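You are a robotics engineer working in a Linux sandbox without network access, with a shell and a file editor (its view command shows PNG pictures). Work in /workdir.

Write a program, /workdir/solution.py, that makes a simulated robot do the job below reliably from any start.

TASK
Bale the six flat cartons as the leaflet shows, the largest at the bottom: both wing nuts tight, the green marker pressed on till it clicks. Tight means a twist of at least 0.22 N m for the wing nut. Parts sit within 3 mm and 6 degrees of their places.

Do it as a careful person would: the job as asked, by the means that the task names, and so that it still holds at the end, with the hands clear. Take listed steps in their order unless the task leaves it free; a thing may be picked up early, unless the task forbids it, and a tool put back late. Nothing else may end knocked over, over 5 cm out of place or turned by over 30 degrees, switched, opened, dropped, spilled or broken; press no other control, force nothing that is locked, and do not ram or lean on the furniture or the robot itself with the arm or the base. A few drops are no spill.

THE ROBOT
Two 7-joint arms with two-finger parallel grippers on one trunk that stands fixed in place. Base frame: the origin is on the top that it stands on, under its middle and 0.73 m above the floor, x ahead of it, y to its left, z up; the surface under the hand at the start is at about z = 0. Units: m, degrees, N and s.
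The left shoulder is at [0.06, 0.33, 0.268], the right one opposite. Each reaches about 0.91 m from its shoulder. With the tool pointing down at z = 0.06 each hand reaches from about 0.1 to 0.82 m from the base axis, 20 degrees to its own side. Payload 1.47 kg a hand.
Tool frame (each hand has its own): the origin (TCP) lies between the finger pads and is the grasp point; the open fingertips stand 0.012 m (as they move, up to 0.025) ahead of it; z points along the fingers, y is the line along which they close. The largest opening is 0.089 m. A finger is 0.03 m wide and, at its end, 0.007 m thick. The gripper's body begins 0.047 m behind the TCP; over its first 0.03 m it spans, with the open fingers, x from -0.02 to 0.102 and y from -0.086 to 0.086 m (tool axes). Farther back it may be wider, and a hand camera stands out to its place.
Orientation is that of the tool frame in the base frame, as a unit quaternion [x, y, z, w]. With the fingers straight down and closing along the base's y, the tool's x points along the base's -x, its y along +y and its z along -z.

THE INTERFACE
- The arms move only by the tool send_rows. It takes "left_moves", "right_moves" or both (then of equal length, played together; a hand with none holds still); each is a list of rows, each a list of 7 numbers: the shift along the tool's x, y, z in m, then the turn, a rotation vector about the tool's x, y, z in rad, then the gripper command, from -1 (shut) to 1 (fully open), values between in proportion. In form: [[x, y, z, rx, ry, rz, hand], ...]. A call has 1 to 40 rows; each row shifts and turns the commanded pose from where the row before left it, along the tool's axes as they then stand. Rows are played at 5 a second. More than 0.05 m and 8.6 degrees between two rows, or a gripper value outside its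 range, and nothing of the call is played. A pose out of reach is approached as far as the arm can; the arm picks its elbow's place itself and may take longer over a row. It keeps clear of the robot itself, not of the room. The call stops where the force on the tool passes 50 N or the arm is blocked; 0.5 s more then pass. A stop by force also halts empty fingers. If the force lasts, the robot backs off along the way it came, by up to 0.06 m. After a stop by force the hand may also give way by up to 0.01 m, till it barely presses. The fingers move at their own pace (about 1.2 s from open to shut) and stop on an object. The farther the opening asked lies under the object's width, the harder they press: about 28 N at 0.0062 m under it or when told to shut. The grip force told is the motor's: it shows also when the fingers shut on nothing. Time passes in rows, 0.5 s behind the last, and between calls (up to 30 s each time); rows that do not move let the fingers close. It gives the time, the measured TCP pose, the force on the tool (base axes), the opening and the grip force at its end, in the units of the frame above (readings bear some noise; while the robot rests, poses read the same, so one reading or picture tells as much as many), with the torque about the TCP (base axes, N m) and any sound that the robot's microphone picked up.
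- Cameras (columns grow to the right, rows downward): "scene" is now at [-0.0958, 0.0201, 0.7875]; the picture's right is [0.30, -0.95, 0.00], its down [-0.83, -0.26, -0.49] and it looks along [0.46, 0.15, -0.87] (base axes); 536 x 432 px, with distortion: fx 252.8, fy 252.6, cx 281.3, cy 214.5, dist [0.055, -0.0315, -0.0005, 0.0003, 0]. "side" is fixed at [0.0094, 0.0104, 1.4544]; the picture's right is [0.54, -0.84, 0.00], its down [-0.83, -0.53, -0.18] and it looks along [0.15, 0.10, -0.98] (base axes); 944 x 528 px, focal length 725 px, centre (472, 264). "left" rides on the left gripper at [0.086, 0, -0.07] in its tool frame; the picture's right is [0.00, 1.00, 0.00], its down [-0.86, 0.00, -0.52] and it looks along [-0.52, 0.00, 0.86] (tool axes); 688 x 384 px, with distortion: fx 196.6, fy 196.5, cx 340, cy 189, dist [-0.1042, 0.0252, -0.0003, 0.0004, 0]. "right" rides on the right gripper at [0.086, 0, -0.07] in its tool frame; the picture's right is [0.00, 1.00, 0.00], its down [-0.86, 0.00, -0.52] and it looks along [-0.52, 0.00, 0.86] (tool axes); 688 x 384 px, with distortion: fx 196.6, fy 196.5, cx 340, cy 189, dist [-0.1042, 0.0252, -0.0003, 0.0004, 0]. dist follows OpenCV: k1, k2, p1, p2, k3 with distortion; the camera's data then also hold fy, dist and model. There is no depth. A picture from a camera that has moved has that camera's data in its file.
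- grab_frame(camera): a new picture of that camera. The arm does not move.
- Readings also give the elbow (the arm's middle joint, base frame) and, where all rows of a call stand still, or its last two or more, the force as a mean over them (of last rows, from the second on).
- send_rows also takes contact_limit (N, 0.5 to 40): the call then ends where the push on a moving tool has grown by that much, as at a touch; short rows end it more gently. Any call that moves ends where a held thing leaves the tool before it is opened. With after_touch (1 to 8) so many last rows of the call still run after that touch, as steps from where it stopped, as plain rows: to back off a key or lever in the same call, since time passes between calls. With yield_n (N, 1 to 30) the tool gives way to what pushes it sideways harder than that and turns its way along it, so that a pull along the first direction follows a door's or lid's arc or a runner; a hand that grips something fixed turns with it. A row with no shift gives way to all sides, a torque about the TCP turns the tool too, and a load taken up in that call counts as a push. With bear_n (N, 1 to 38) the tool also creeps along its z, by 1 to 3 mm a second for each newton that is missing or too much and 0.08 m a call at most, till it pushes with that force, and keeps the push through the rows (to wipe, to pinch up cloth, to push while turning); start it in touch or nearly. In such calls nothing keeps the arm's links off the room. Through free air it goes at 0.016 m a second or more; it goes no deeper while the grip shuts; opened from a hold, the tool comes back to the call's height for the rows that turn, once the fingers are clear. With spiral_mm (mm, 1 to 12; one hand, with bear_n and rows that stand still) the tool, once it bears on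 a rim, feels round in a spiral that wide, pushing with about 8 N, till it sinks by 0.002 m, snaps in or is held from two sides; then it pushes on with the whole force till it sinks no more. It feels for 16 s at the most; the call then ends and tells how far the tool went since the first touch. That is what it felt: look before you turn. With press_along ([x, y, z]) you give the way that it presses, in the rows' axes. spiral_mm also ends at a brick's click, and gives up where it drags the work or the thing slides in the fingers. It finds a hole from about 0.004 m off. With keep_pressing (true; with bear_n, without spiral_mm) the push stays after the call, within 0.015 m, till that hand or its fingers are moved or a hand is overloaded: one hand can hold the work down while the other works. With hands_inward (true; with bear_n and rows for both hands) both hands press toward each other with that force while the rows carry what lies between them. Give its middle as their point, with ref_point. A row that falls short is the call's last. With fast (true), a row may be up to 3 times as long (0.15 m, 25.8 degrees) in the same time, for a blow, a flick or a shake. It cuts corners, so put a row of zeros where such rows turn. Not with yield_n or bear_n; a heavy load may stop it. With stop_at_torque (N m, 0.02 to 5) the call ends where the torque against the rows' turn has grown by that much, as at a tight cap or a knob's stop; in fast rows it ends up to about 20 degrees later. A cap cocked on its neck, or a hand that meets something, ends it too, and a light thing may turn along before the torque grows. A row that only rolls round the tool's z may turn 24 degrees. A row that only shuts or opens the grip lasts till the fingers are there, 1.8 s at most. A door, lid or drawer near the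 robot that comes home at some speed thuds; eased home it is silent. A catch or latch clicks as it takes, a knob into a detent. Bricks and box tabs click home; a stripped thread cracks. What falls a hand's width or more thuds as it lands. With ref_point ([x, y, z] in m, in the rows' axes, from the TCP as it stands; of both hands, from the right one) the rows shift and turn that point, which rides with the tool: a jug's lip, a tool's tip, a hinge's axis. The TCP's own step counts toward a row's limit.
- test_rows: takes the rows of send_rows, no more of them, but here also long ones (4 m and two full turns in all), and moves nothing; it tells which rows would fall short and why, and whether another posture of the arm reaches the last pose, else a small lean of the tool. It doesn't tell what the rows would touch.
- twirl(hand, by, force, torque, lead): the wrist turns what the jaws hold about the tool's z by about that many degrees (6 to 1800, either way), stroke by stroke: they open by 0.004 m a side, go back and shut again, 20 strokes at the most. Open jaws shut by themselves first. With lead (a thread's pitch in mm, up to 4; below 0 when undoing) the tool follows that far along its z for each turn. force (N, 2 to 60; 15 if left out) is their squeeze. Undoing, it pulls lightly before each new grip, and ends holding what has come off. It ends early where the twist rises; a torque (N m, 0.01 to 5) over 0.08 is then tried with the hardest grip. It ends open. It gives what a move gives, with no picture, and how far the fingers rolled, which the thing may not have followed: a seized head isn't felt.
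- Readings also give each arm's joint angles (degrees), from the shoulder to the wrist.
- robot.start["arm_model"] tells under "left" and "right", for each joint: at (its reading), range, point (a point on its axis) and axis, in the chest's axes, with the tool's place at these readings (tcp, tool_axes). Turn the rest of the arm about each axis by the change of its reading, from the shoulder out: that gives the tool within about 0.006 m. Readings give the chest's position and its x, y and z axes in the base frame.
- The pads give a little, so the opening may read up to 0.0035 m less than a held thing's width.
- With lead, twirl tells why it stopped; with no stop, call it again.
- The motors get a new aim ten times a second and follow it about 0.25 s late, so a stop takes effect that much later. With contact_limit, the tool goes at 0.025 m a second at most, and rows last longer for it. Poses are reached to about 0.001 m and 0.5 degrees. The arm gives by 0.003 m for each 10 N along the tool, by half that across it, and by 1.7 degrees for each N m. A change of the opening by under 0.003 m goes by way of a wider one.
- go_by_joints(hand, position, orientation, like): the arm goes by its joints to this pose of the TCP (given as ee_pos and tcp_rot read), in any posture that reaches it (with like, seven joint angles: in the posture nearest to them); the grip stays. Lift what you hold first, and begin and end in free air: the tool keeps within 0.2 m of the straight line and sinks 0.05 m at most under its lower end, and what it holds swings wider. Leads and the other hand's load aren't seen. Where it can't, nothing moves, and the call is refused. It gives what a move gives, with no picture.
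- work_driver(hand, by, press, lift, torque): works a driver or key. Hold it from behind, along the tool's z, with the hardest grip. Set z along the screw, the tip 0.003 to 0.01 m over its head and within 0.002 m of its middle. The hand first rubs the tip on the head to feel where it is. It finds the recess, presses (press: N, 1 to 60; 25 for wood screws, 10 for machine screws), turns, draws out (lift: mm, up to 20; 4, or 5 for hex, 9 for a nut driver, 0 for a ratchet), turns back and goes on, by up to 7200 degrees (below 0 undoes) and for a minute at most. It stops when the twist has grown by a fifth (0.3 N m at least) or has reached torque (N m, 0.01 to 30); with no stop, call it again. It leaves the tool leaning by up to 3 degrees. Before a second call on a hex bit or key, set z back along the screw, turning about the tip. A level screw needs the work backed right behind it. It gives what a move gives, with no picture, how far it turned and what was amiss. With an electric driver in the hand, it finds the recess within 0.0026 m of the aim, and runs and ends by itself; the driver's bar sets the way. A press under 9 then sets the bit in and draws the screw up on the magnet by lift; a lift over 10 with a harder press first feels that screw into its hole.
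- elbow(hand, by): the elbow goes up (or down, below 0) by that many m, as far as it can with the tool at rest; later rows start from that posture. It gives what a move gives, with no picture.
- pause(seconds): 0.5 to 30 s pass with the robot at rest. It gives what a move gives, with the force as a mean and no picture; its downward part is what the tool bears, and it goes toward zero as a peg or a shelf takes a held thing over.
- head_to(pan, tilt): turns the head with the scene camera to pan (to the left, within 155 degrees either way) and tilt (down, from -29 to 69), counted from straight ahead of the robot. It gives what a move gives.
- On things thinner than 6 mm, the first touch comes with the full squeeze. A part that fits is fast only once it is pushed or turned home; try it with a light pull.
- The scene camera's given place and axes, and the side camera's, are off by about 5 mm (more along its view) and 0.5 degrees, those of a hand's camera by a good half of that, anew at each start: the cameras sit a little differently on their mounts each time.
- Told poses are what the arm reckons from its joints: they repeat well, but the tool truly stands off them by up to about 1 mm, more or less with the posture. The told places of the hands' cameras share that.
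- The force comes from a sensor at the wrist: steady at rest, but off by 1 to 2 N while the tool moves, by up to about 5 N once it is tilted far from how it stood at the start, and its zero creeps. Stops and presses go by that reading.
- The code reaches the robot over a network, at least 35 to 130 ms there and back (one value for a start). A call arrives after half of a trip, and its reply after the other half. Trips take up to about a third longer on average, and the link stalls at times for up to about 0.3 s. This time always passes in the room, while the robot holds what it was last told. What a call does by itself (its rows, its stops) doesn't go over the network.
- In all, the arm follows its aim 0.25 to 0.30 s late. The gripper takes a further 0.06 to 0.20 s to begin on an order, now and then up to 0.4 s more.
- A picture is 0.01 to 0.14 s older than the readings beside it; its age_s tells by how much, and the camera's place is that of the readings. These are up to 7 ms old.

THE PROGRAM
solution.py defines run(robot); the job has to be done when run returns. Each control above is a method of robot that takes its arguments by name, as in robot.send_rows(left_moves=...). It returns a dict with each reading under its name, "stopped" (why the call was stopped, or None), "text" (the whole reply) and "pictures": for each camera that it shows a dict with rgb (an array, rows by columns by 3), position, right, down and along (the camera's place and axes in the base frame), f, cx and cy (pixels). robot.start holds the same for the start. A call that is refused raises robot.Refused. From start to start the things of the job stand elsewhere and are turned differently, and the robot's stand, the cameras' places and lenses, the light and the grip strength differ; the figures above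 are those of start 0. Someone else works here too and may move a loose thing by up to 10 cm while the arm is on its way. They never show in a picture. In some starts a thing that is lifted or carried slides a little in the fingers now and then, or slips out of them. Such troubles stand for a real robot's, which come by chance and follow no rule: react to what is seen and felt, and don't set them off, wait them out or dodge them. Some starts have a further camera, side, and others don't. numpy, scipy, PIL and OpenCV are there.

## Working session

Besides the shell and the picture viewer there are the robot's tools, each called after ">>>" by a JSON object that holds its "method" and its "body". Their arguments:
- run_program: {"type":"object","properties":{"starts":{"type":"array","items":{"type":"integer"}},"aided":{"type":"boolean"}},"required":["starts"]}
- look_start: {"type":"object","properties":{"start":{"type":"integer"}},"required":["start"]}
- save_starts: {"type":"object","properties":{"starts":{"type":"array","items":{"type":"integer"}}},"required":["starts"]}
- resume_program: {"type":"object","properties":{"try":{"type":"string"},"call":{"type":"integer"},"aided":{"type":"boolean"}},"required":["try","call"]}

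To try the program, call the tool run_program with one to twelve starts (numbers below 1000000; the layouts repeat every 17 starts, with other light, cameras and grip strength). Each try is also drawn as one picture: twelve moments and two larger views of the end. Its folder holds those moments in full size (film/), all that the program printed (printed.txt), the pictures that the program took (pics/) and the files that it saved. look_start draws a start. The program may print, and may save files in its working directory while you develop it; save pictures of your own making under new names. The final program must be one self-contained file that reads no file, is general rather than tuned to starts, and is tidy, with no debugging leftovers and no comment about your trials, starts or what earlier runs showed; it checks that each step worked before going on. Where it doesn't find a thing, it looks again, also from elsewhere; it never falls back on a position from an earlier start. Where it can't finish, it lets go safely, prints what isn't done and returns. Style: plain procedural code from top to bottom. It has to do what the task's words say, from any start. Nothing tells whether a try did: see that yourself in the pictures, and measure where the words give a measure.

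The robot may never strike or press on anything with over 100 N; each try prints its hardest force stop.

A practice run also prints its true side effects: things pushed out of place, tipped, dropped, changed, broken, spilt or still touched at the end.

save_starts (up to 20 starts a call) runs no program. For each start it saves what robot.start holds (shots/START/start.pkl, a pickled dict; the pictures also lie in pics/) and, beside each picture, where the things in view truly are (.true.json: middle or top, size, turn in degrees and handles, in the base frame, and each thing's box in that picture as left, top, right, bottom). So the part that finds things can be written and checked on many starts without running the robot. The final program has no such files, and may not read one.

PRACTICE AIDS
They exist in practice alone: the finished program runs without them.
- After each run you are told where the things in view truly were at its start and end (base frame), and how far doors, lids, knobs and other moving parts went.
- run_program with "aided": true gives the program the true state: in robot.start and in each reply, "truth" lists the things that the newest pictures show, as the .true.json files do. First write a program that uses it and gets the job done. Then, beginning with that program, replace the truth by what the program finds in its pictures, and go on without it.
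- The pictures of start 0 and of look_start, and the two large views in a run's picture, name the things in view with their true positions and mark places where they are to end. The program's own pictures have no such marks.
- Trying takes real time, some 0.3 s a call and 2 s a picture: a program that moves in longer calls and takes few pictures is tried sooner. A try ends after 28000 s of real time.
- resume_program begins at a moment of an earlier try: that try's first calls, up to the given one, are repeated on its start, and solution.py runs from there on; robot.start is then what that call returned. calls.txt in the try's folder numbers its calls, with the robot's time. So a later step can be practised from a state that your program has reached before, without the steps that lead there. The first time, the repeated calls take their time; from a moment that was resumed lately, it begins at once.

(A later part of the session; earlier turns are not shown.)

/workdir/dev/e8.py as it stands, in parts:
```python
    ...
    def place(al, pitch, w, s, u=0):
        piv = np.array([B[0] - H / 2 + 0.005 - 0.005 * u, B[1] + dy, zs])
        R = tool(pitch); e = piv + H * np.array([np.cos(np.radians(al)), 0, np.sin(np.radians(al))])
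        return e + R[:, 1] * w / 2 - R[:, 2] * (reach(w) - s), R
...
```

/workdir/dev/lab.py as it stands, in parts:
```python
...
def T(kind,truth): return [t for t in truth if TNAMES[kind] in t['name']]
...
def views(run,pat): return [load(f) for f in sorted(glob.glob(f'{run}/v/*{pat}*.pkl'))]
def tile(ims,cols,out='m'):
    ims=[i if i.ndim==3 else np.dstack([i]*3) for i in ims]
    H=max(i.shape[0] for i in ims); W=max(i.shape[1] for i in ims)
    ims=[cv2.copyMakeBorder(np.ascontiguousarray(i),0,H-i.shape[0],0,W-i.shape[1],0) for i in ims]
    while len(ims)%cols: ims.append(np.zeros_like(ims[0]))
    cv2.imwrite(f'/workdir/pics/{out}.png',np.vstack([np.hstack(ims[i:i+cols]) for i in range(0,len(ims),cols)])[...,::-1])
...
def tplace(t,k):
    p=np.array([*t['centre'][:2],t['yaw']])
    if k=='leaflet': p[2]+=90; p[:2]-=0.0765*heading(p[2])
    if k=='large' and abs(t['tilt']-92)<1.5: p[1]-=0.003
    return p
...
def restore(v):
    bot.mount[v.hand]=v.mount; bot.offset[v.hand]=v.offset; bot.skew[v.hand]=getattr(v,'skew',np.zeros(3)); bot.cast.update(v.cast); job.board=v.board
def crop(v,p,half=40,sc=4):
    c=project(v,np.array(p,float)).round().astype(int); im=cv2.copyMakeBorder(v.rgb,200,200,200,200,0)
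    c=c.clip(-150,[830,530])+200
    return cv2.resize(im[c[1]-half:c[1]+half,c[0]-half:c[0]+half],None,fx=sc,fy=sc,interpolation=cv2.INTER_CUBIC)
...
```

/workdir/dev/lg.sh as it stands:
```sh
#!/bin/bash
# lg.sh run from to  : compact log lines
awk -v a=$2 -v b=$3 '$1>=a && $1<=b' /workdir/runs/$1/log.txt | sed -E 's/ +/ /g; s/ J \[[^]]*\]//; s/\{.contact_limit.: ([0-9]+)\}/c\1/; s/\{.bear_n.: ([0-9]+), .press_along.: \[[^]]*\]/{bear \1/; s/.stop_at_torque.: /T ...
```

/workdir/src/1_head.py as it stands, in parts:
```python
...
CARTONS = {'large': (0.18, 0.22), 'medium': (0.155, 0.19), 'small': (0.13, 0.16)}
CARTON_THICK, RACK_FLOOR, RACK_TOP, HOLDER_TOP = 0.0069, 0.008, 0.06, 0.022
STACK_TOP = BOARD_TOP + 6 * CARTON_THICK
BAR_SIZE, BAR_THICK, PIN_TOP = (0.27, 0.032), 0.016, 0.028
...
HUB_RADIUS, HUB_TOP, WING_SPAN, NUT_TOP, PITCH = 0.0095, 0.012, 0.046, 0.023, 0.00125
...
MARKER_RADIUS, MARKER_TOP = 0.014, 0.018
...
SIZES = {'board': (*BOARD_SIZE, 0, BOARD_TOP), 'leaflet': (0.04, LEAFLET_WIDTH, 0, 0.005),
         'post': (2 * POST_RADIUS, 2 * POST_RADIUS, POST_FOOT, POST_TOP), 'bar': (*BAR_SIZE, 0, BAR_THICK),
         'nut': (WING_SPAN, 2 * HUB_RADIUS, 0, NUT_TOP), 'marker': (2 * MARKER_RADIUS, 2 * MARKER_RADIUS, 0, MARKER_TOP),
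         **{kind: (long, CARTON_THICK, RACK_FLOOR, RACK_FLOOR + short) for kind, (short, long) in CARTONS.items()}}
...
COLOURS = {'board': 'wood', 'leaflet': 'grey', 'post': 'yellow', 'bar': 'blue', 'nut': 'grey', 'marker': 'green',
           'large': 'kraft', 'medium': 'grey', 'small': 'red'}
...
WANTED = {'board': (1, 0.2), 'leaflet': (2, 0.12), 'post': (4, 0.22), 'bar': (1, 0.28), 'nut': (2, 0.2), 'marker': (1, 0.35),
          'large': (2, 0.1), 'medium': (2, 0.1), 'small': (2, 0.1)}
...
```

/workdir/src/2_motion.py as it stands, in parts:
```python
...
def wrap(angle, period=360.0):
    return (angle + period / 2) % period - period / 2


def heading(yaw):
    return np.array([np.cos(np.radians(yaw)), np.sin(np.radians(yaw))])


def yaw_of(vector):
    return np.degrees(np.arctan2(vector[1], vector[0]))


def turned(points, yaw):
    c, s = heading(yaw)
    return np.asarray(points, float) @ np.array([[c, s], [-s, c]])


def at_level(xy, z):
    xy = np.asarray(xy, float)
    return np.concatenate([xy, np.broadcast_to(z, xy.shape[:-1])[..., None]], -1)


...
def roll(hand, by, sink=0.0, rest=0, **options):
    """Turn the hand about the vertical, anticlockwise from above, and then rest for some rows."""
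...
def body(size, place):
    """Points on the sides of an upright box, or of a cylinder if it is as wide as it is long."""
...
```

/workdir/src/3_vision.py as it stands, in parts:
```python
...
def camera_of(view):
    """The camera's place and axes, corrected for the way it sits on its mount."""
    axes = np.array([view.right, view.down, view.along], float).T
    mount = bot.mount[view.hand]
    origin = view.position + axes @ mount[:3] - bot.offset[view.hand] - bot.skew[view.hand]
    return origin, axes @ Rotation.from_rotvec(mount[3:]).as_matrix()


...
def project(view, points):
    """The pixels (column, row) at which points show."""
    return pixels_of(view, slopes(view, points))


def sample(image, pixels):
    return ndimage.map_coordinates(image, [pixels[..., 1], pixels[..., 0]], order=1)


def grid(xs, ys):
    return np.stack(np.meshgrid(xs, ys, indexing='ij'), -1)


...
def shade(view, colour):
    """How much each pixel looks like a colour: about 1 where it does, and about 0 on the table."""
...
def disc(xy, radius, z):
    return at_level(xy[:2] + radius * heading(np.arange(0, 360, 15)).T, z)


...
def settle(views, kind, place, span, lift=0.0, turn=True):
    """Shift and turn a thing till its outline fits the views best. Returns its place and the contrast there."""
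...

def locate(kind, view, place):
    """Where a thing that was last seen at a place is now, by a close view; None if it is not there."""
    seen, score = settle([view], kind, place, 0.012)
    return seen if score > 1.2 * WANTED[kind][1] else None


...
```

View /workdir/pics/m.png

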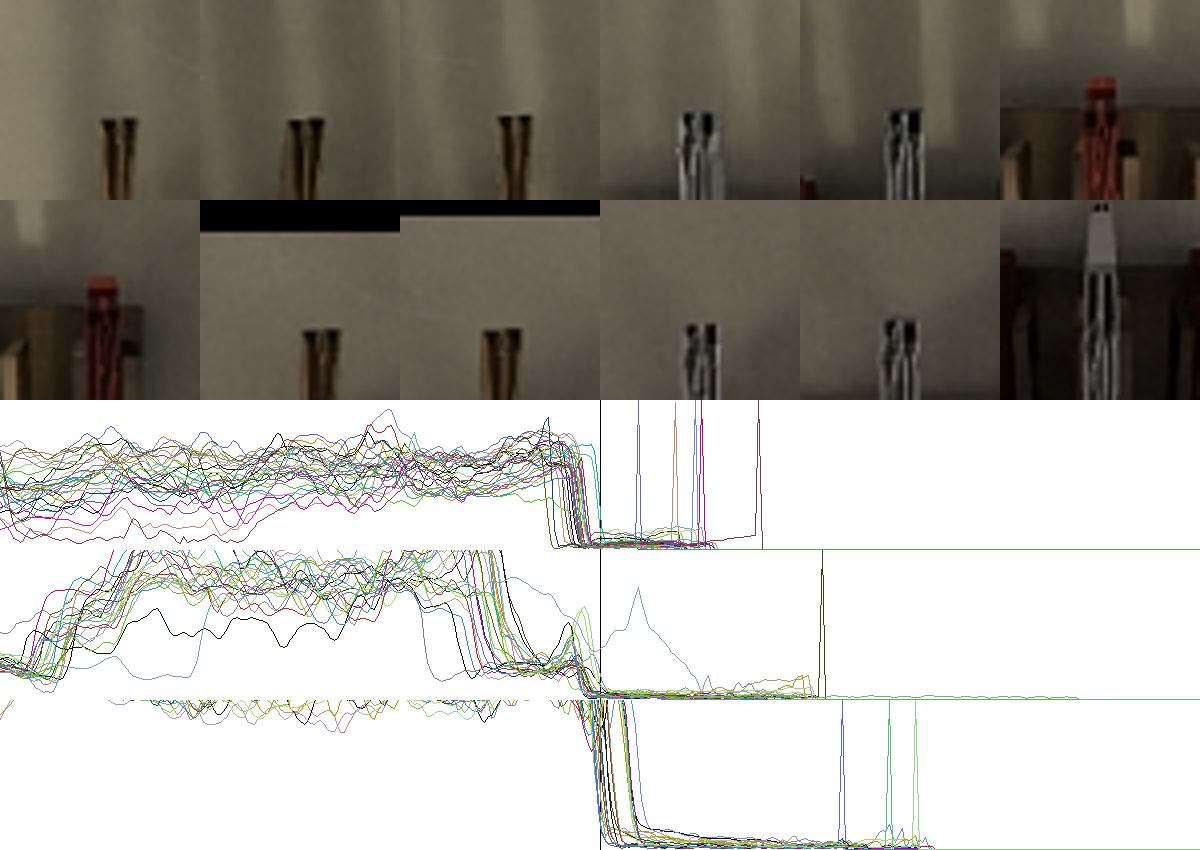

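```bash
cd /workdir && python - <<'E'
p='/workdir/src/3_vision.py'; s=open(p).read()
s=s.replace('''def locate(kind, view, place):
    """Where a thing that was last seen at a place is now, by a close view; None if it is not there."""
    seen, score = settle([view], kind, place, 0.012)
    return seen if score > 1.2 * WANTED[kind][1] else None
''','''def by_its_end(kind, view, place):
    """A standing carton's place, set right along its length by the end that lies under the camera."""
    length, _, foot, top = SIZES[kind]
    forward = place[2] + 180 * (abs(wrap(view.place[3] - place[2])) < 90)
    along = length / 2 + np.arange(-0.09, 0.09, 0.0005)
    cells = turned(grid(along, np.array([-9, -8, -2, -1, 0, 1, 2, 8, 9]) / 1000), forward)
    pixels = project(view, at_level(place[:2] + cells, top))
    colours = np.array([sample(image, pixels) for image in (view.light / 2, view.tint[..., 0], view.tint[..., 1])])
    stands_out = np.minimum(*[np.linalg.norm(colours[..., 2:7] - flank.mean(-1, keepdims=True), axis=0).mean(-1)
                              for flank in (colours[..., :2], colours[..., 7:])])
    end = along[np.cumsum(stands_out.clip(0, 0.18) - 0.09).argmax()]
    camera = camera_of(view)[0]
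    beyond = max((camera[:2] - place[:2]) @ heading(forward) - end, 0)  # from there it is the end's foot that shows
    end -= beyond * (top - foot) / (camera[2] - top)
    return place + np.r_[(end + CARTON_CORNER - length / 2) * heading(forward), 0]


def locate(kind, view, place):
    """Where a thing that was last seen at a place is now, by a close view; None if it is not there."""
    seen, score = settle([view], kind, place, 0.012)
    if score > 1.2 * WANTED[kind][1]:
        return by_its_end(kind, view, seen) if kind in CARTONS else seen
    return None
''')
open(p,'w').write(s)
p='/workdir/src/1_head.py'; s=open(p).read()
s=s.replace("CARTON_THICK, RACK_FLOOR, RACK_TOP, HOLDER_TOP = 0.0069, 0.008, 0.06, 0.022\n","CARTON_THICK, CARTON_CORNER = 0.0069, 0.003  # the corners are cut back by that much\nRACK_FLOOR, RACK_TOP, HOLDER_TOP = 0.008, 0.06, 0.022\n")
open(p,'w').write(s)
E
cat > dev/t13.py <<'E'
exec(open('/workdir/dev/lab.py').read())
res={k:[] for k in CARTONS}
for r in sorted(glob.glob('/workdir/runs/026*')+glob.glob('/workdir/runs/029*')+glob.glob('/workdir/runs/03[03]*')):
    for i,k in enumerate(CARTONS):
        for v in views(r,'take_'+k):
            restore(v); t=min(T(k,v.truth),key=lambda t:abs(t['centre'][1]-v.place[1])); p=tplace(t,k)
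            q=locate(k,v,np.r_[v.place[:2],0]); res[k].append(None if q is None else float(round((q-p)[0]*1000,1)))
print(res)
E
python dev/t13.py
```

```text
Traceback (most recent call last):
  File "/workdir/dev/t13.py", line 6, in <module>
    restore(v); t=min(T(k,v.truth),key=lambda t:abs(t['centre'][1]-v.place[1])); p=tplace(t,k)
    ~~~~~~~^^^
  File "<string>", line 45, in restore
AttributeError: 'types.SimpleNamespace' object has no attribute 'cast'
```

```bash
cd /workdir && sed -i "s#glob.glob('/workdir/runs/026\*')+##" dev/t13.py && python dev/t13.py; python dev/t10.py 033_start29; bash dev/lg.sh 033_start40 72 90 | head -40
```

```text
{'large': [-0.6, -0.7, 0.0, 0.7, 0.5, 0.9, 0.6, -0.9, -0.4, 0.4, 0.4, 0.9, -0.4, -0.5], 'medium': [-0.4, -0.2, 0.3, -0.2, 0.7, 0.2, -0.8, -0.7, -0.6, -0.4, 1.8, 2.5, -0.0, 0.5, -5.2], 'small': [1.8, 1.4, 1.7, 0.9, 3.9, 3.1, 3.8, 3.1, 2.6, 2.5, 3.4, 3.6]}
033_start29 board [0.3154 0.2001 0.0852] offsets {'right': array([-0.    , -0.0008, -0.0001]), 'left': array([0.    , 0.0008, 0.    ])} 
    LAID => [-3.  0.] -90.0 z 0.024
    rx- yaw-90 z46.8 gap 5.4 => [1. 0.] -90.0 z 0.024
    rx+ yaw-90 z46.9 gap 5.1 => [-2.  0.] -90.0 z 0.024
    LAID => [-4.  2.] -90.0 z 0.031
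    rx- yaw-90 z53.2 gap 6.1 | ly+ yaw-180 z53.3 gap 7.0 | ry+ yaw0 z53.5 gap 6.7 => [1. 0.] -90.0 z 0.031
    LAID => [0. 2.] -90.0 z 0.038
    ly+ yaw180 z60.5 gap 5.9 | ry+ yaw0 z60.1 gap 6.9 => [0. 0.] -90.0 z 0.038
    LAID => [0. 3.] -90.0 z 0.044
    ly+ yaw-180 z66.8 gap 6.6 | ry+ yaw0 z67.1 gap 6.4 => [0. 0.] -90.0 z 0.044
    LAID => [0. 4.] -90.0 z 0.051
    lx+ yaw90 z74.1 gap 5.8 | ly+ yaw-180 z73.5 gap 7.0 | ry+ yaw-180 z73.5 gap 7.0 => [-1.  0.] -90.0 z 0.051
    LAID => [1. 3.] -90.0 z 0.058
    lx+ yaw90 z81.0 gap 6.6 | ly+ yaw-180 z80.4 gap 7.1 | ry+ yaw-180 z80.5 gap 6.7 => [0. 0.] -90.0 z 0.058
 72 125.3 . r 3 [0.3275, 0.2734, 0.2806] a [21, 0, 0] w 0.0887 F [-0.2, 0.2, 0.2] Mz 0.0 
 72 126.7 < calibrate [ 0.3138 0.2998 -0.0334]
 72 126.7 board [ 0.3149 0.2998 -0.0354] offsets {'right': array([-0.0012, -0. , 0.0004]), 'left': array([0.0012, 0. , 0.0001])} leaflets [array([ 0.6137, -0.4829, -0.5 ]), array([0.5989, 0.
 72 126.7 stock post [array([ 0.22 , -0.0092, 0. ]), array([0.2203, 0.0385, 0. ]), array([ 0.2678, -0.0095, 0. ]), array([0.2675, 0.0388, 0. ])] [array([-1. , -0.2, -0. ]), array([-0.8, -0.5
 72 126.7 stock large [array([0.3141, 0.6666, 0. ]), array([ 0.3144, 0.6013, -0.4 ])] [array([-0.9, -5.4, 0. ]), array([-0.6, -2.7, -0.4])]
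 72 126.7 stock medium [array([ 0.3141, 0.5403, -0.2 ]), array([0.3134, 0.6408, 0. ])] [array([-0.9, 0.3, -0.2]), array([-1.6, -1.2, 0. ])]
 72 126.7 stock small [array([0.3149, 0.5073, 0.2 ]), array([ 0.3151, 0.5746, -0.2 ])] [array([-0.1, 1.3, 0.2]), array([ 0.1, 0.6, -0.2])]
 72 126.7 stock bar [array([ 0.117 , -0.0712, -70.6 ])] [array([-2. , -1.2, 0.4])]
 72 126.7 stock nut [array([ 0.3965, 0.0268, -31. ]), array([ 0.3315, -0.0307, -59. ])] [array([-0.5, -0.2, 1. ]), array([-0.5, 0.3, 1. ])]
 72 126.7 stock marker [array([ 0.5198, -0.0237, 0. ])] [array([ 0.8, -0.7, -0. ])]
 72 126.7 > set_post [0.213 0.3599]
 72 126.7 > take post
 73 126.7 . r 1 [0.3277, 0.2734, 0.2797] a [21, 0, 0] w 0.0325 F [0.1, 0.2, 0.0] Mz 0.01 
 75 156.4 . r 12 [0.2676, -0.0104, 0.1337] a [-45, 0, 20] w 0.0325 F [0.0, -0.1, -0.6] Mz 0.0 
 75 159.6 chose right [ 0.2678 -0.0095 0.063 315. 0. 20. ] 0.032 room 0.0062 strain 0.52
 77 160.7 look 17 take_post
 77 160.7 > locate post [ 0.2678 -0.0095 0. ]
 77 160.7 truth ([0.269, -0.009, 0.043], 90.0, 0) score 0.53 err [ 0. -0.2 -0. ]
 77 160.7 < locate [ 0.269 -0.0092 0. ]
 78 160.7 . r 1 [0.2689, -0.0091, 0.1085] a [-45, 0, 20] w 0.0325 F [0.4, -0.2, 0.0] Mz 0.01 
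 79 161.7 . r 12 c5 [0.2688, -0.0094, 0.0638] a [-45, 0, 20] w 0.0325 F [0.4, 0.2, -0.1] Mz 0.02 
 80 164.7 . r 1 [0.2688, -0.0095, 0.0637] a [-45, 0, 20] w 0.016 F [0.3, -0.1, -0.1] Mz 0.0 
 80 166.1 < take ('right', np.float64(0.06337513242729123))
 81 166.1 . r 3 [0.2683, -0.0094, 0.1036] a [-45, 0, 20] w 0.016 F [-0.1, -0.2, -1.0] Mz -0.01 
 81 167.4 > fit right post [0.213 0.3599] 0.06037513242729123 0.02 0.003
 83 167.4 . r 16 [0.2133, 0.3601, 0.1064] a [-30, 0, 20] w 0.0 F [0.2, -0.1, -0.2] Mz 0.01 ['heard: thud, thud']
 83 171.3 chose right [ 0.213 0.3599 0.1054 330. -0.1026 19.9164] 0.016 room 0.0134 strain 0.95
 85 172.4 look 18 fit_rightpost
 85 172.4 > held post 0.06037513242729123
 85 172.4 truth held ([0.274, 0.463, 0.008], -89.0, 90) [ 0.9023 119.3643 -47. ] -59.0
 85 172.4 < held 1.0593601759385877e-05
 85 172.4 ! fit Slipped('the guide post is no longer in the fingers')
 85 172.4 ! set_post Slipped('the guide post is no longer in the fingers')
 86 172.4 . r 2 [0.2133, 0.3602, 0.1071] a [-30, 0, 20] w 0.0 F [-0.1, 0.1, 0.3] Mz 0.01 row 1 (right hand): the held thing left the tool; the commanded 
 86 173.4 ! bale Slipped('it slipped out of the fingers')
```

```bash
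cd /workdir
python - <<'E'
p='/workdir/src/3_vision.py'; s=open(p).read()
s=s.replace('''    beyond = max((camera[:2] - place[:2]) @ heading(forward) - end, 0)  # from there it is the end's foot that shows
    end -= beyond * (top - foot) / (camera[2] - top)
    return place + np.r_[(end + CARTON_CORNER - length / 2) * heading(forward), 0]
''','''    beyond = (camera[:2] - place[:2]) @ heading(forward) - end  # a camera beyond the end sees its foot instead
    end += -beyond * (top - foot) / (camera[2] - top) if beyond > 0 else CARTON_CORNER
    return place + np.r_[(end - length / 2) * heading(forward), 0]
''')
open(p,'w').write(s)
E
python dev/t13.py; ls runs/033_start29/ck; cat > dev/v11.py <<'E'
exec(open('/workdir/dev/lab.py').read())
ims=[]
for r,n in (('032_start31','021'),('032_start31','022'),('032_start30','022')):
    v=views('/workdir/runs/'+r,n+'_')[0]; restore(v)
    t=min(T('nut',v.truth),key=lambda t:np.linalg.norm(np.array(t['centre'][:2])-v.place[:2]))
    ims.append(crop(v,t['centre'],30,7)); print(t)
for r,n in (('032_start31','021'),('032_start31','022'),('032_start30','022')):
    v=views('/workdir/runs/'+r,n+'_')[0]; restore(v)
    t=min(T('nut',v.truth),key=lambda t:np.linalg.norm(np.array(t['centre'][:2])-v.place[:2]))
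    v.rgb=np.dstack([(shade(v,'grey').clip(-.5,1.5)*127+64).astype(np.uint8)]*3)
    ims.append(crop(v,t['centre'],30,7))
tile(ims,3)
E
python dev/v11.py
```

```text
{'large': [-0.6, -0.7, 0.0, 0.7, 0.5, 0.9, 0.6, -0.9, -0.4, 0.4, 0.4, 0.9, -0.4, -0.5], 'medium': [-0.4, -0.2, 0.3, -0.2, 0.7, 0.2, -0.8, -0.7, -0.6, -0.4, 1.8, 2.5, -0.0, 0.5, -8.2], 'small': [-1.2, -1.6, -1.3, -2.1, 3.9, 0.1, 0.8, 0.1, -0.4, 2.5, 0.4, 0.6]}
0070_post.pkl
0092_post.pkl
0110_post.pkl
0132_post.pkl
0153_large.pkl
0197_large.pkl
0250_medium.pkl
0291_medium.pkl
0332_small.pkl
0380_small.pkl
0425_bar.pkl
0445_nut.pkl
0506_nut.pkl
0633_marker.pkl
{'name': 'wing nut', 'centre': [0.367, 0.173, 0.029], 'size': [0.046, 0.019, 0.023], 'yaw': 143.0, 'tilt': 90, 'foot_top_z': [0.013, 0.045]}
{'name': 'wing nut', 'centre': [0.367, 0.173, 0.029], 'size': [0.046, 0.019, 0.023], 'yaw': 143.0, 'tilt': 90, 'foot_top_z': [0.013, 0.045]}
{'name': 'wing nut', 'centre': [0.276, 0.312, 0.029], 'size': [0.046, 0.019, 0.023], 'yaw': -132.0, 'tilt': 90, 'foot_top_z': [0.013, 0.045]}
```

View /workdir/pics/m.png

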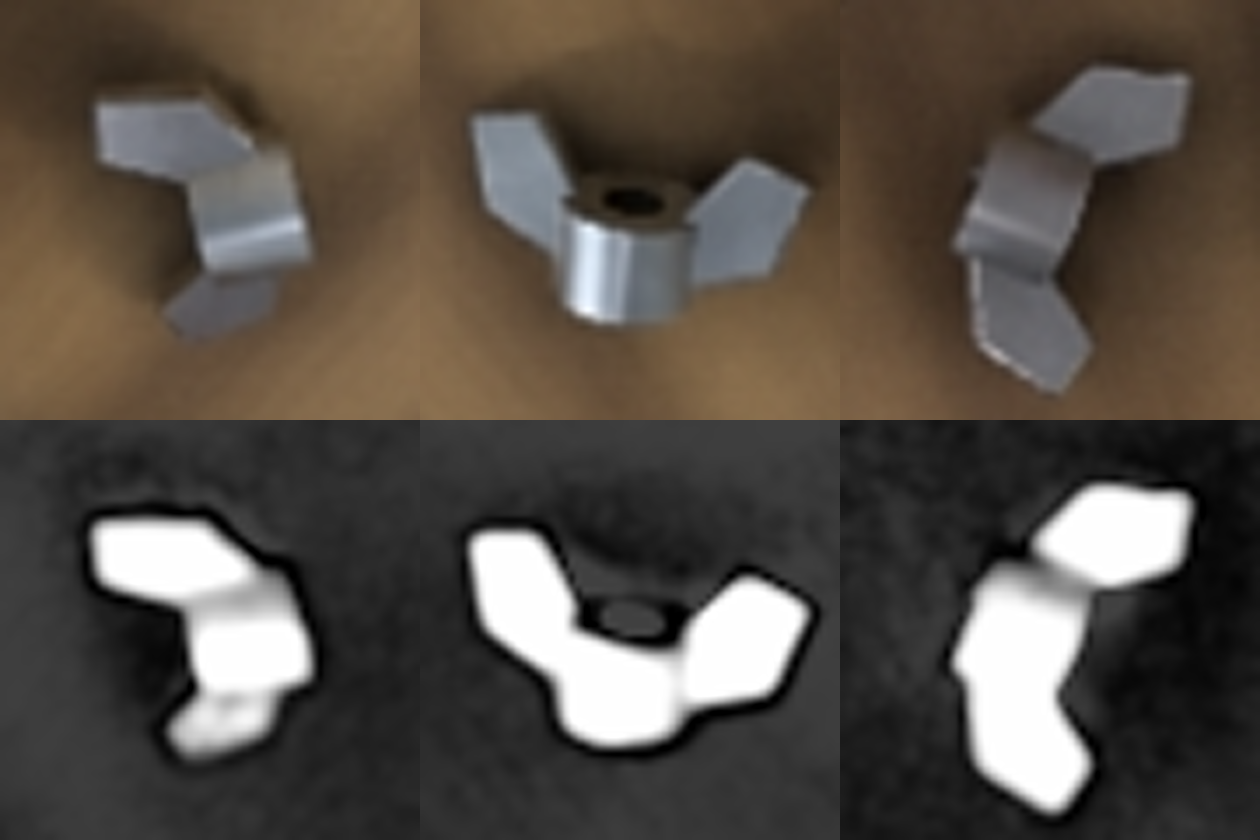

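```bash
cd /workdir && cat > dev/stray.py <<'E'
def shape(kind):
    """Points on a part, about its middle, with z along its axis."""
    length, width, foot, top = SIZES[kind]
    if kind == 'nut':
        wing = np.array(WING) @ [[1, 0, 0], [0, 0, 1]]
        wing = np.vstack([np.linspace(wing, np.roll(wing, 1, 0), 4, endpoint=False).reshape(-1, 3), (wing + wing.mean(0)) / 2])
        return np.vstack([body((width, width, 0.001, HUB_TOP - 0.001), np.zeros(3)), wing, wing * [-1, 1, 1]]) - [0, 0, top / 2]
    return body((length, width, (foot - top) / 2, (top - foot) / 2), np.zeros(3))


def likeness(view, kind, blur):
    """Where a view shows the colour of a kind of part, less what is spread too wide to be one."""
    image = cv2.GaussianBlur(shade(view, COLOURS[kind]).clip(0, 1), (0, 0), blur)
    wide = cv2.blur(image, (61, 61)) if kind != 'bar' else 0
    return (image - wide) * view.free


def pose_of(views, kind, near):
    """The middle and the axes of a part that lies in any way near a place, and how well that fits the views."""
    def fits(points, images):
        return np.array([sample(image, project(view, points)) for view, image in zip(views, images)])

    random, count, points = np.random.default_rng(0), 240, shape(kind)
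    coarse, fine = ([likeness(view, kind, blur) for view in views] for blur in (4, 1.5))
    cells = near[:2] + grid(*[np.arange(-0.03, 0.031, 0.003)] * 2).reshape(-1, 2)
    cells = np.vstack([at_level(cells, z) for z in np.arange(0.005, 0.11, 0.004)])
    middles = np.tile(cells[fits(cells, coarse).mean(0).argmax()], (count, 1))
    turns = Rotation.from_euler('zxz', np.c_[random.normal(0, 15, count), random.choice([0, 90, 90, 180], count),
                                             random.uniform(0, 360, count)], degrees=True)
    turns, size = turns.as_matrix(), np.linalg.norm(points, axis=1).max()
    for images, span, keep in ((coarse, 0.2 * size, 80), (fine, 0.002, 20), (fine, 0.001, 5), (fine, 0.0004, 1)):
        scores = np.full(count, -1.0)
        for step in range(25):
            tried = middles + random.normal(0, span * bool(step), (count, 3)) * random.random((count, 1))
            twisted = Rotation.from_rotvec(random.normal(0, span * bool(step) / size, (count, 3)) * random.random((count, 1))).as_matrix() @ turns
            score = fits(points @ twisted.transpose(0, 2, 1) + tried[:, None], images).mean((0, 2))
            score -= 0.02 * np.abs(twisted[:, 2, 2]) * np.sqrt(np.abs(1 - twisted[:, 2, 2] ** 2))  # parts mostly stand or lie
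            better = score > scores
            middles[better], turns[better], scores[better] = tried[better], twisted[better], score[better]
        best = np.resize(np.argsort(-scores)[:keep], count)
        middles, turns = middles[best], turns[best]
    middle, axes = middles[0], turns[0]
    if kind == 'marker':  # its top bears white letters, its underside a dark hole
        lead = 0.0
        for view in views:
            for side in (1, -1):
                face = middle + side * MARKER_TOP / 2 * axes[:, 2]
                inner, outer = (sample(view.light, project(view, face + disc(np.zeros(2), radius, 0) @ axes.T)).mean() for radius in (0.002, 0.009))
                lead += side * max(side * axes[:, 2] @ (view.position - face), 0) * (inner - outer)
        axes = axes if lead > 0 else axes * [1, -1, -1]
    return middle, axes, scores.max()
WING = ((0.009, 0.004), (0.020, 0.010), (0.023, 0.020), (0.016, 0.023), (0.009, 0.012))
E
cat > dev/t14.py <<'E'
exec(open('/workdir/dev/lab.py').read())
if 'pose_of' not in globals(): exec(open('/workdir/dev/stray.py').read())
ims=[]
for r in sys.argv[1:]:
    vs=views('/workdir/runs/'+r,'stray')
    for i in range(0,len(vs)-2,3):
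        g=vs[i:i+3]; k=g[0].file.split('stray_')[1][:-4]
        for v in g: restore(v)
        t=min(T(k,g[0].truth),key=lambda t:np.linalg.norm(np.array(t['centre'][:2])-g[0].place[:2]))
        t0=time.time(); c,A,s=pose_of(g,k,np.array(t['centre'])+[.008,-.006,0])
        print(r,k,'err',((c-t['centre'])*1000).round(1),'tilt %.0f/%d'%(np.degrees(np.arccos(A[2,2])),t['tilt']),'axis %.0f xyaw %.0f/%d roll %.0f'%(yaw_of(A[:,2]),yaw_of(A[:,0]),t['yaw'],np.degrees(np.arcsin(A[2,0]))),'s %.2f'%s,'%.1fs'%(time.time()-t0))
        for v in g:
            im=crop(v,t['centre'],40,3); o=project(v,np.array(t['centre'])).round()-40
            for p in project(v,shape(k)@A.T+c): cv2.circle(im,tuple(((p-o+.5)*3).astype(int)),1,(255,0,255),-1)
            ims.append(im)
tile(ims[:30],6)
E
python dev/t14.py 032_start30 032_start31 032_start32
```

```text
032_start30 nut err [-1.5 -1.8 -0.2] tilt 90/90 axis 34 xyaw 123/-132 roll 77 s 0.52 0.4s
032_start30 marker err [-1.   0.4 -5.1] tilt 75/26 axis -169 xyaw 98/-65 roll 10 s 0.51 0.2s
032_start30 post err [ 0.  -1.  -3.4] tilt 90/90 axis -74 xyaw 15/15 roll 22 s 0.40 0.5s
032_start30 post err [-1.4  1.7 -6.1] tilt 98/90 axis 137 xyaw -138/47 roll 28 s 0.50 0.5s
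032_start31 nut err [-1.2  1.2 -1.8] tilt 130/90 axis 6 xyaw -33/143 roll 42 s 0.58 0.4s
032_start31 marker err [ 0.4  0.6 -2.7] tilt 95/180 axis -126 xyaw -36/8 roll 2 s 0.50 0.2s
032_start31 post err [-3.  -0.1 -3.4] tilt 100/90 axis 169 xyaw -97/80 roll -21 s 0.44 0.5s
032_start32 nut err [-0.5 -2.2  8.8] tilt 91/180 axis -94 xyaw -10/53 roll 80 s 0.45 0.4s
032_start32 nut err [-1.3 -0.5 -0.2] tilt 91/90 axis -93 xyaw -4/-7 roll 30 s 0.49 0.4s
```

View /workdir/pics/m.png

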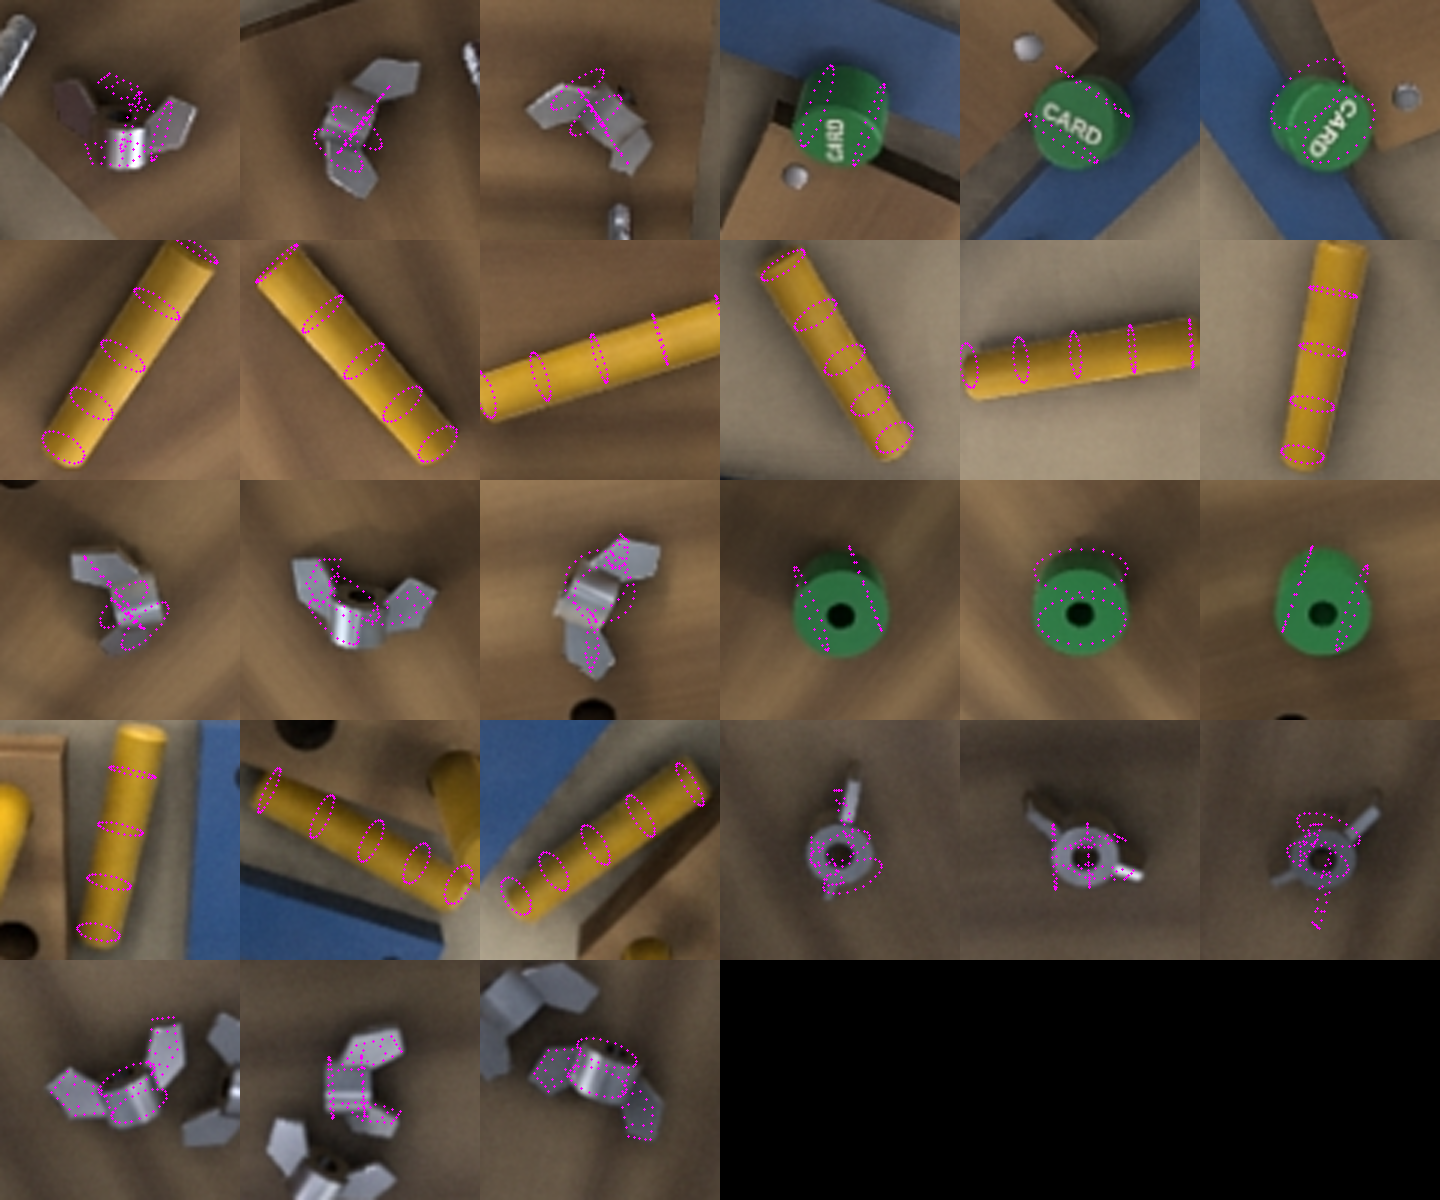

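```bash
cd /workdir && cat > dev/stray.py <<'E'
def shape(kind):
    """Points round each convex piece of a part, about its middle, with z along its axis."""
    length, width, foot, top = SIZES[kind]
    if kind == 'nut':
        wing = np.array([(r, side, z - top / 2) for r, z in WING for side in (0.0015, -0.0015)])
        return [body((width, width, -top / 2, HUB_TOP - top / 2), np.zeros(3)), wing, wing * [-1, 1, 1]]
    return [body((length, width, (foot - top) / 2, (top - foot) / 2), np.zeros(3))]


def covered(view, image, pieces):
    """The sum of an image over the outline of some convex pieces, for each of many poses."""
    corners = [(project(view, piece) * 16).astype(np.int32) for piece in pieces]
    sums = []
    for outlines in zip(*corners):
        left, top, width, height = cv2.boundingRect(np.vstack(outlines).clip(0) // 16)
        window = image[top:top + height + 1, left:left + width + 1]
        mask = np.zeros(window.shape, np.uint8)
        for outline in outlines if window.size else []:
            cv2.fillConvexPoly(mask, cv2.convexHull(outline) - (16 * left, 16 * top), 1, shift=4)
        sums.append(window[mask > 0].sum())
    return np.array(sums)


def pose_of(views, kind, near):
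    """The middle and the axes of a part that lies in any way near a place, and how well that fits the views."""
    pieces, random, count = shape(kind), np.random.default_rng(0), 150
    size = np.linalg.norm(np.vstack(pieces), axis=1).max()
    faces = {'nut': [(-1, NUT_TOP / 2), (1, HUB_TOP - NUT_TOP / 2)], 'marker': [(-1, MARKER_TOP / 2)]}.get(kind, [])
    colour = [(shade(view, COLOURS[kind]).clip(0, 1) - COST[kind]) * view.free for view in views]
    dark = [((cv2.blur(view.light, (21, 21)) - view.light).clip(0, 0.6) / 0.6 - 0.4) * view.free for view in views]

    def score(middles, axes):
        def posed(points):
            return points @ axes.transpose(0, 2, 1) + middles[:, None]

        total = 0.0
        for view, colours, darkness in zip(views, colour, dark):
            total += covered(view, colours, [posed(piece) for piece in pieces])
            for side, out in faces:
                facing = side * (axes[:, :, 2] * (view.position - middles)).sum(1) > 0
                total += 3 * facing * sample(cv2.blur(darkness, (5, 5)), project(view, posed(np.array([[0, 0, side * out]]))))[:, 0] * 30
        return total

    cells = near[:2] + grid(*[np.arange(-0.03, 0.031, 0.003)] * 2).reshape(-1, 2)
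    cells = np.vstack([at_level(cells, z) for z in np.arange(0.005, 0.11, 0.004)])
    blobs = sum(sample(cv2.GaussianBlur(image, (0, 0), 6), project(view, cells)) for view, image in zip(views, colour))
    middles = np.tile(cells[blobs.argmax()], (count, 1))
    axes = Rotation.from_euler('zxz', np.c_[random.normal(0, 15, count), random.choice([0, 90, 90, 180], count),
                                            random.uniform(0, 360, count)], degrees=True).as_matrix()
    scores = score(middles, axes)
    for span, steps, keep in ((0.25 * size, 25, 40), (0.003, 40, 12), (0.001, 60, 4), (0.0005, 60, 1)):
        for _ in range(steps):
            shifts, turns = random.normal(0, span, (2, len(scores), 3)) * random.random((2, len(scores), 1))
            tried = middles + shifts, Rotation.from_rotvec(turns / size).as_matrix() @ axes
            new = score(*tried)
            better = new > scores
            middles[better], axes[better], scores[better] = tried[0][better], tried[1][better], new[better]
        best = np.argsort(-scores)[:keep]
        middles, axes, scores = middles[best], axes[best], scores[best]
    return middles[0], axes[0], scores[0]
WING = ((0.009, 0.004), (0.020, 0.010), (0.023, 0.020), (0.016, 0.023), (0.009, 0.012))
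COST = dict(nut=0.25, post=0.5, marker=0.5, bar=0.5)
E
sed -i 's/project(v,shape(k)@A.T+c)/project(v,np.vstack(shape(k))@A.T+c)/' dev/t14.py; python dev/t14.py 032_start30 032_start31 032_start32
```

```text
032_start30 nut err [ 0.3 -0.2  0.6] tilt 92/90 axis -42 xyaw 49/-132 roll -22 s 1063.77 1.0s
032_start30 marker err [ 0.3 -0.3 -1.1] tilt 22/26 axis 93 xyaw -134/-65 roll 15 s 929.65 0.6s
032_start30 post err [-0.2 -0.3 -0.2] tilt 89/90 axis -74 xyaw 16/15 roll -23 s 2041.45 0.6s
032_start30 post err [ 0.8 -0.5 -1.4] tilt 91/90 axis -43 xyaw 48/47 roll -28 s 1550.69 0.6s
032_start31 nut err [-0.3  0.6  1. ] tilt 90/90 axis 52 xyaw 142/143 roll -21 s 1281.87 1.0s
032_start31 marker err [-0.4  0.1  0.8] tilt 179/180 axis 140 xyaw 91/8 roll 0 s 1239.55 0.6s
032_start31 post err [-16.7 -36.5  35.4] tilt 2/90 axis -4 xyaw -102/80 roll 0 s 1260.90 0.6s
032_start32 nut err [ 0.9 -0.6  0.3] tilt 178/180 axis -10 xyaw -130/53 roll -1 s 710.40 1.0s
032_start32 nut err [-0.9 -0.1  1.1] tilt 95/90 axis -97 xyaw -9/-7 roll 23 s 1205.18 1.0s
```

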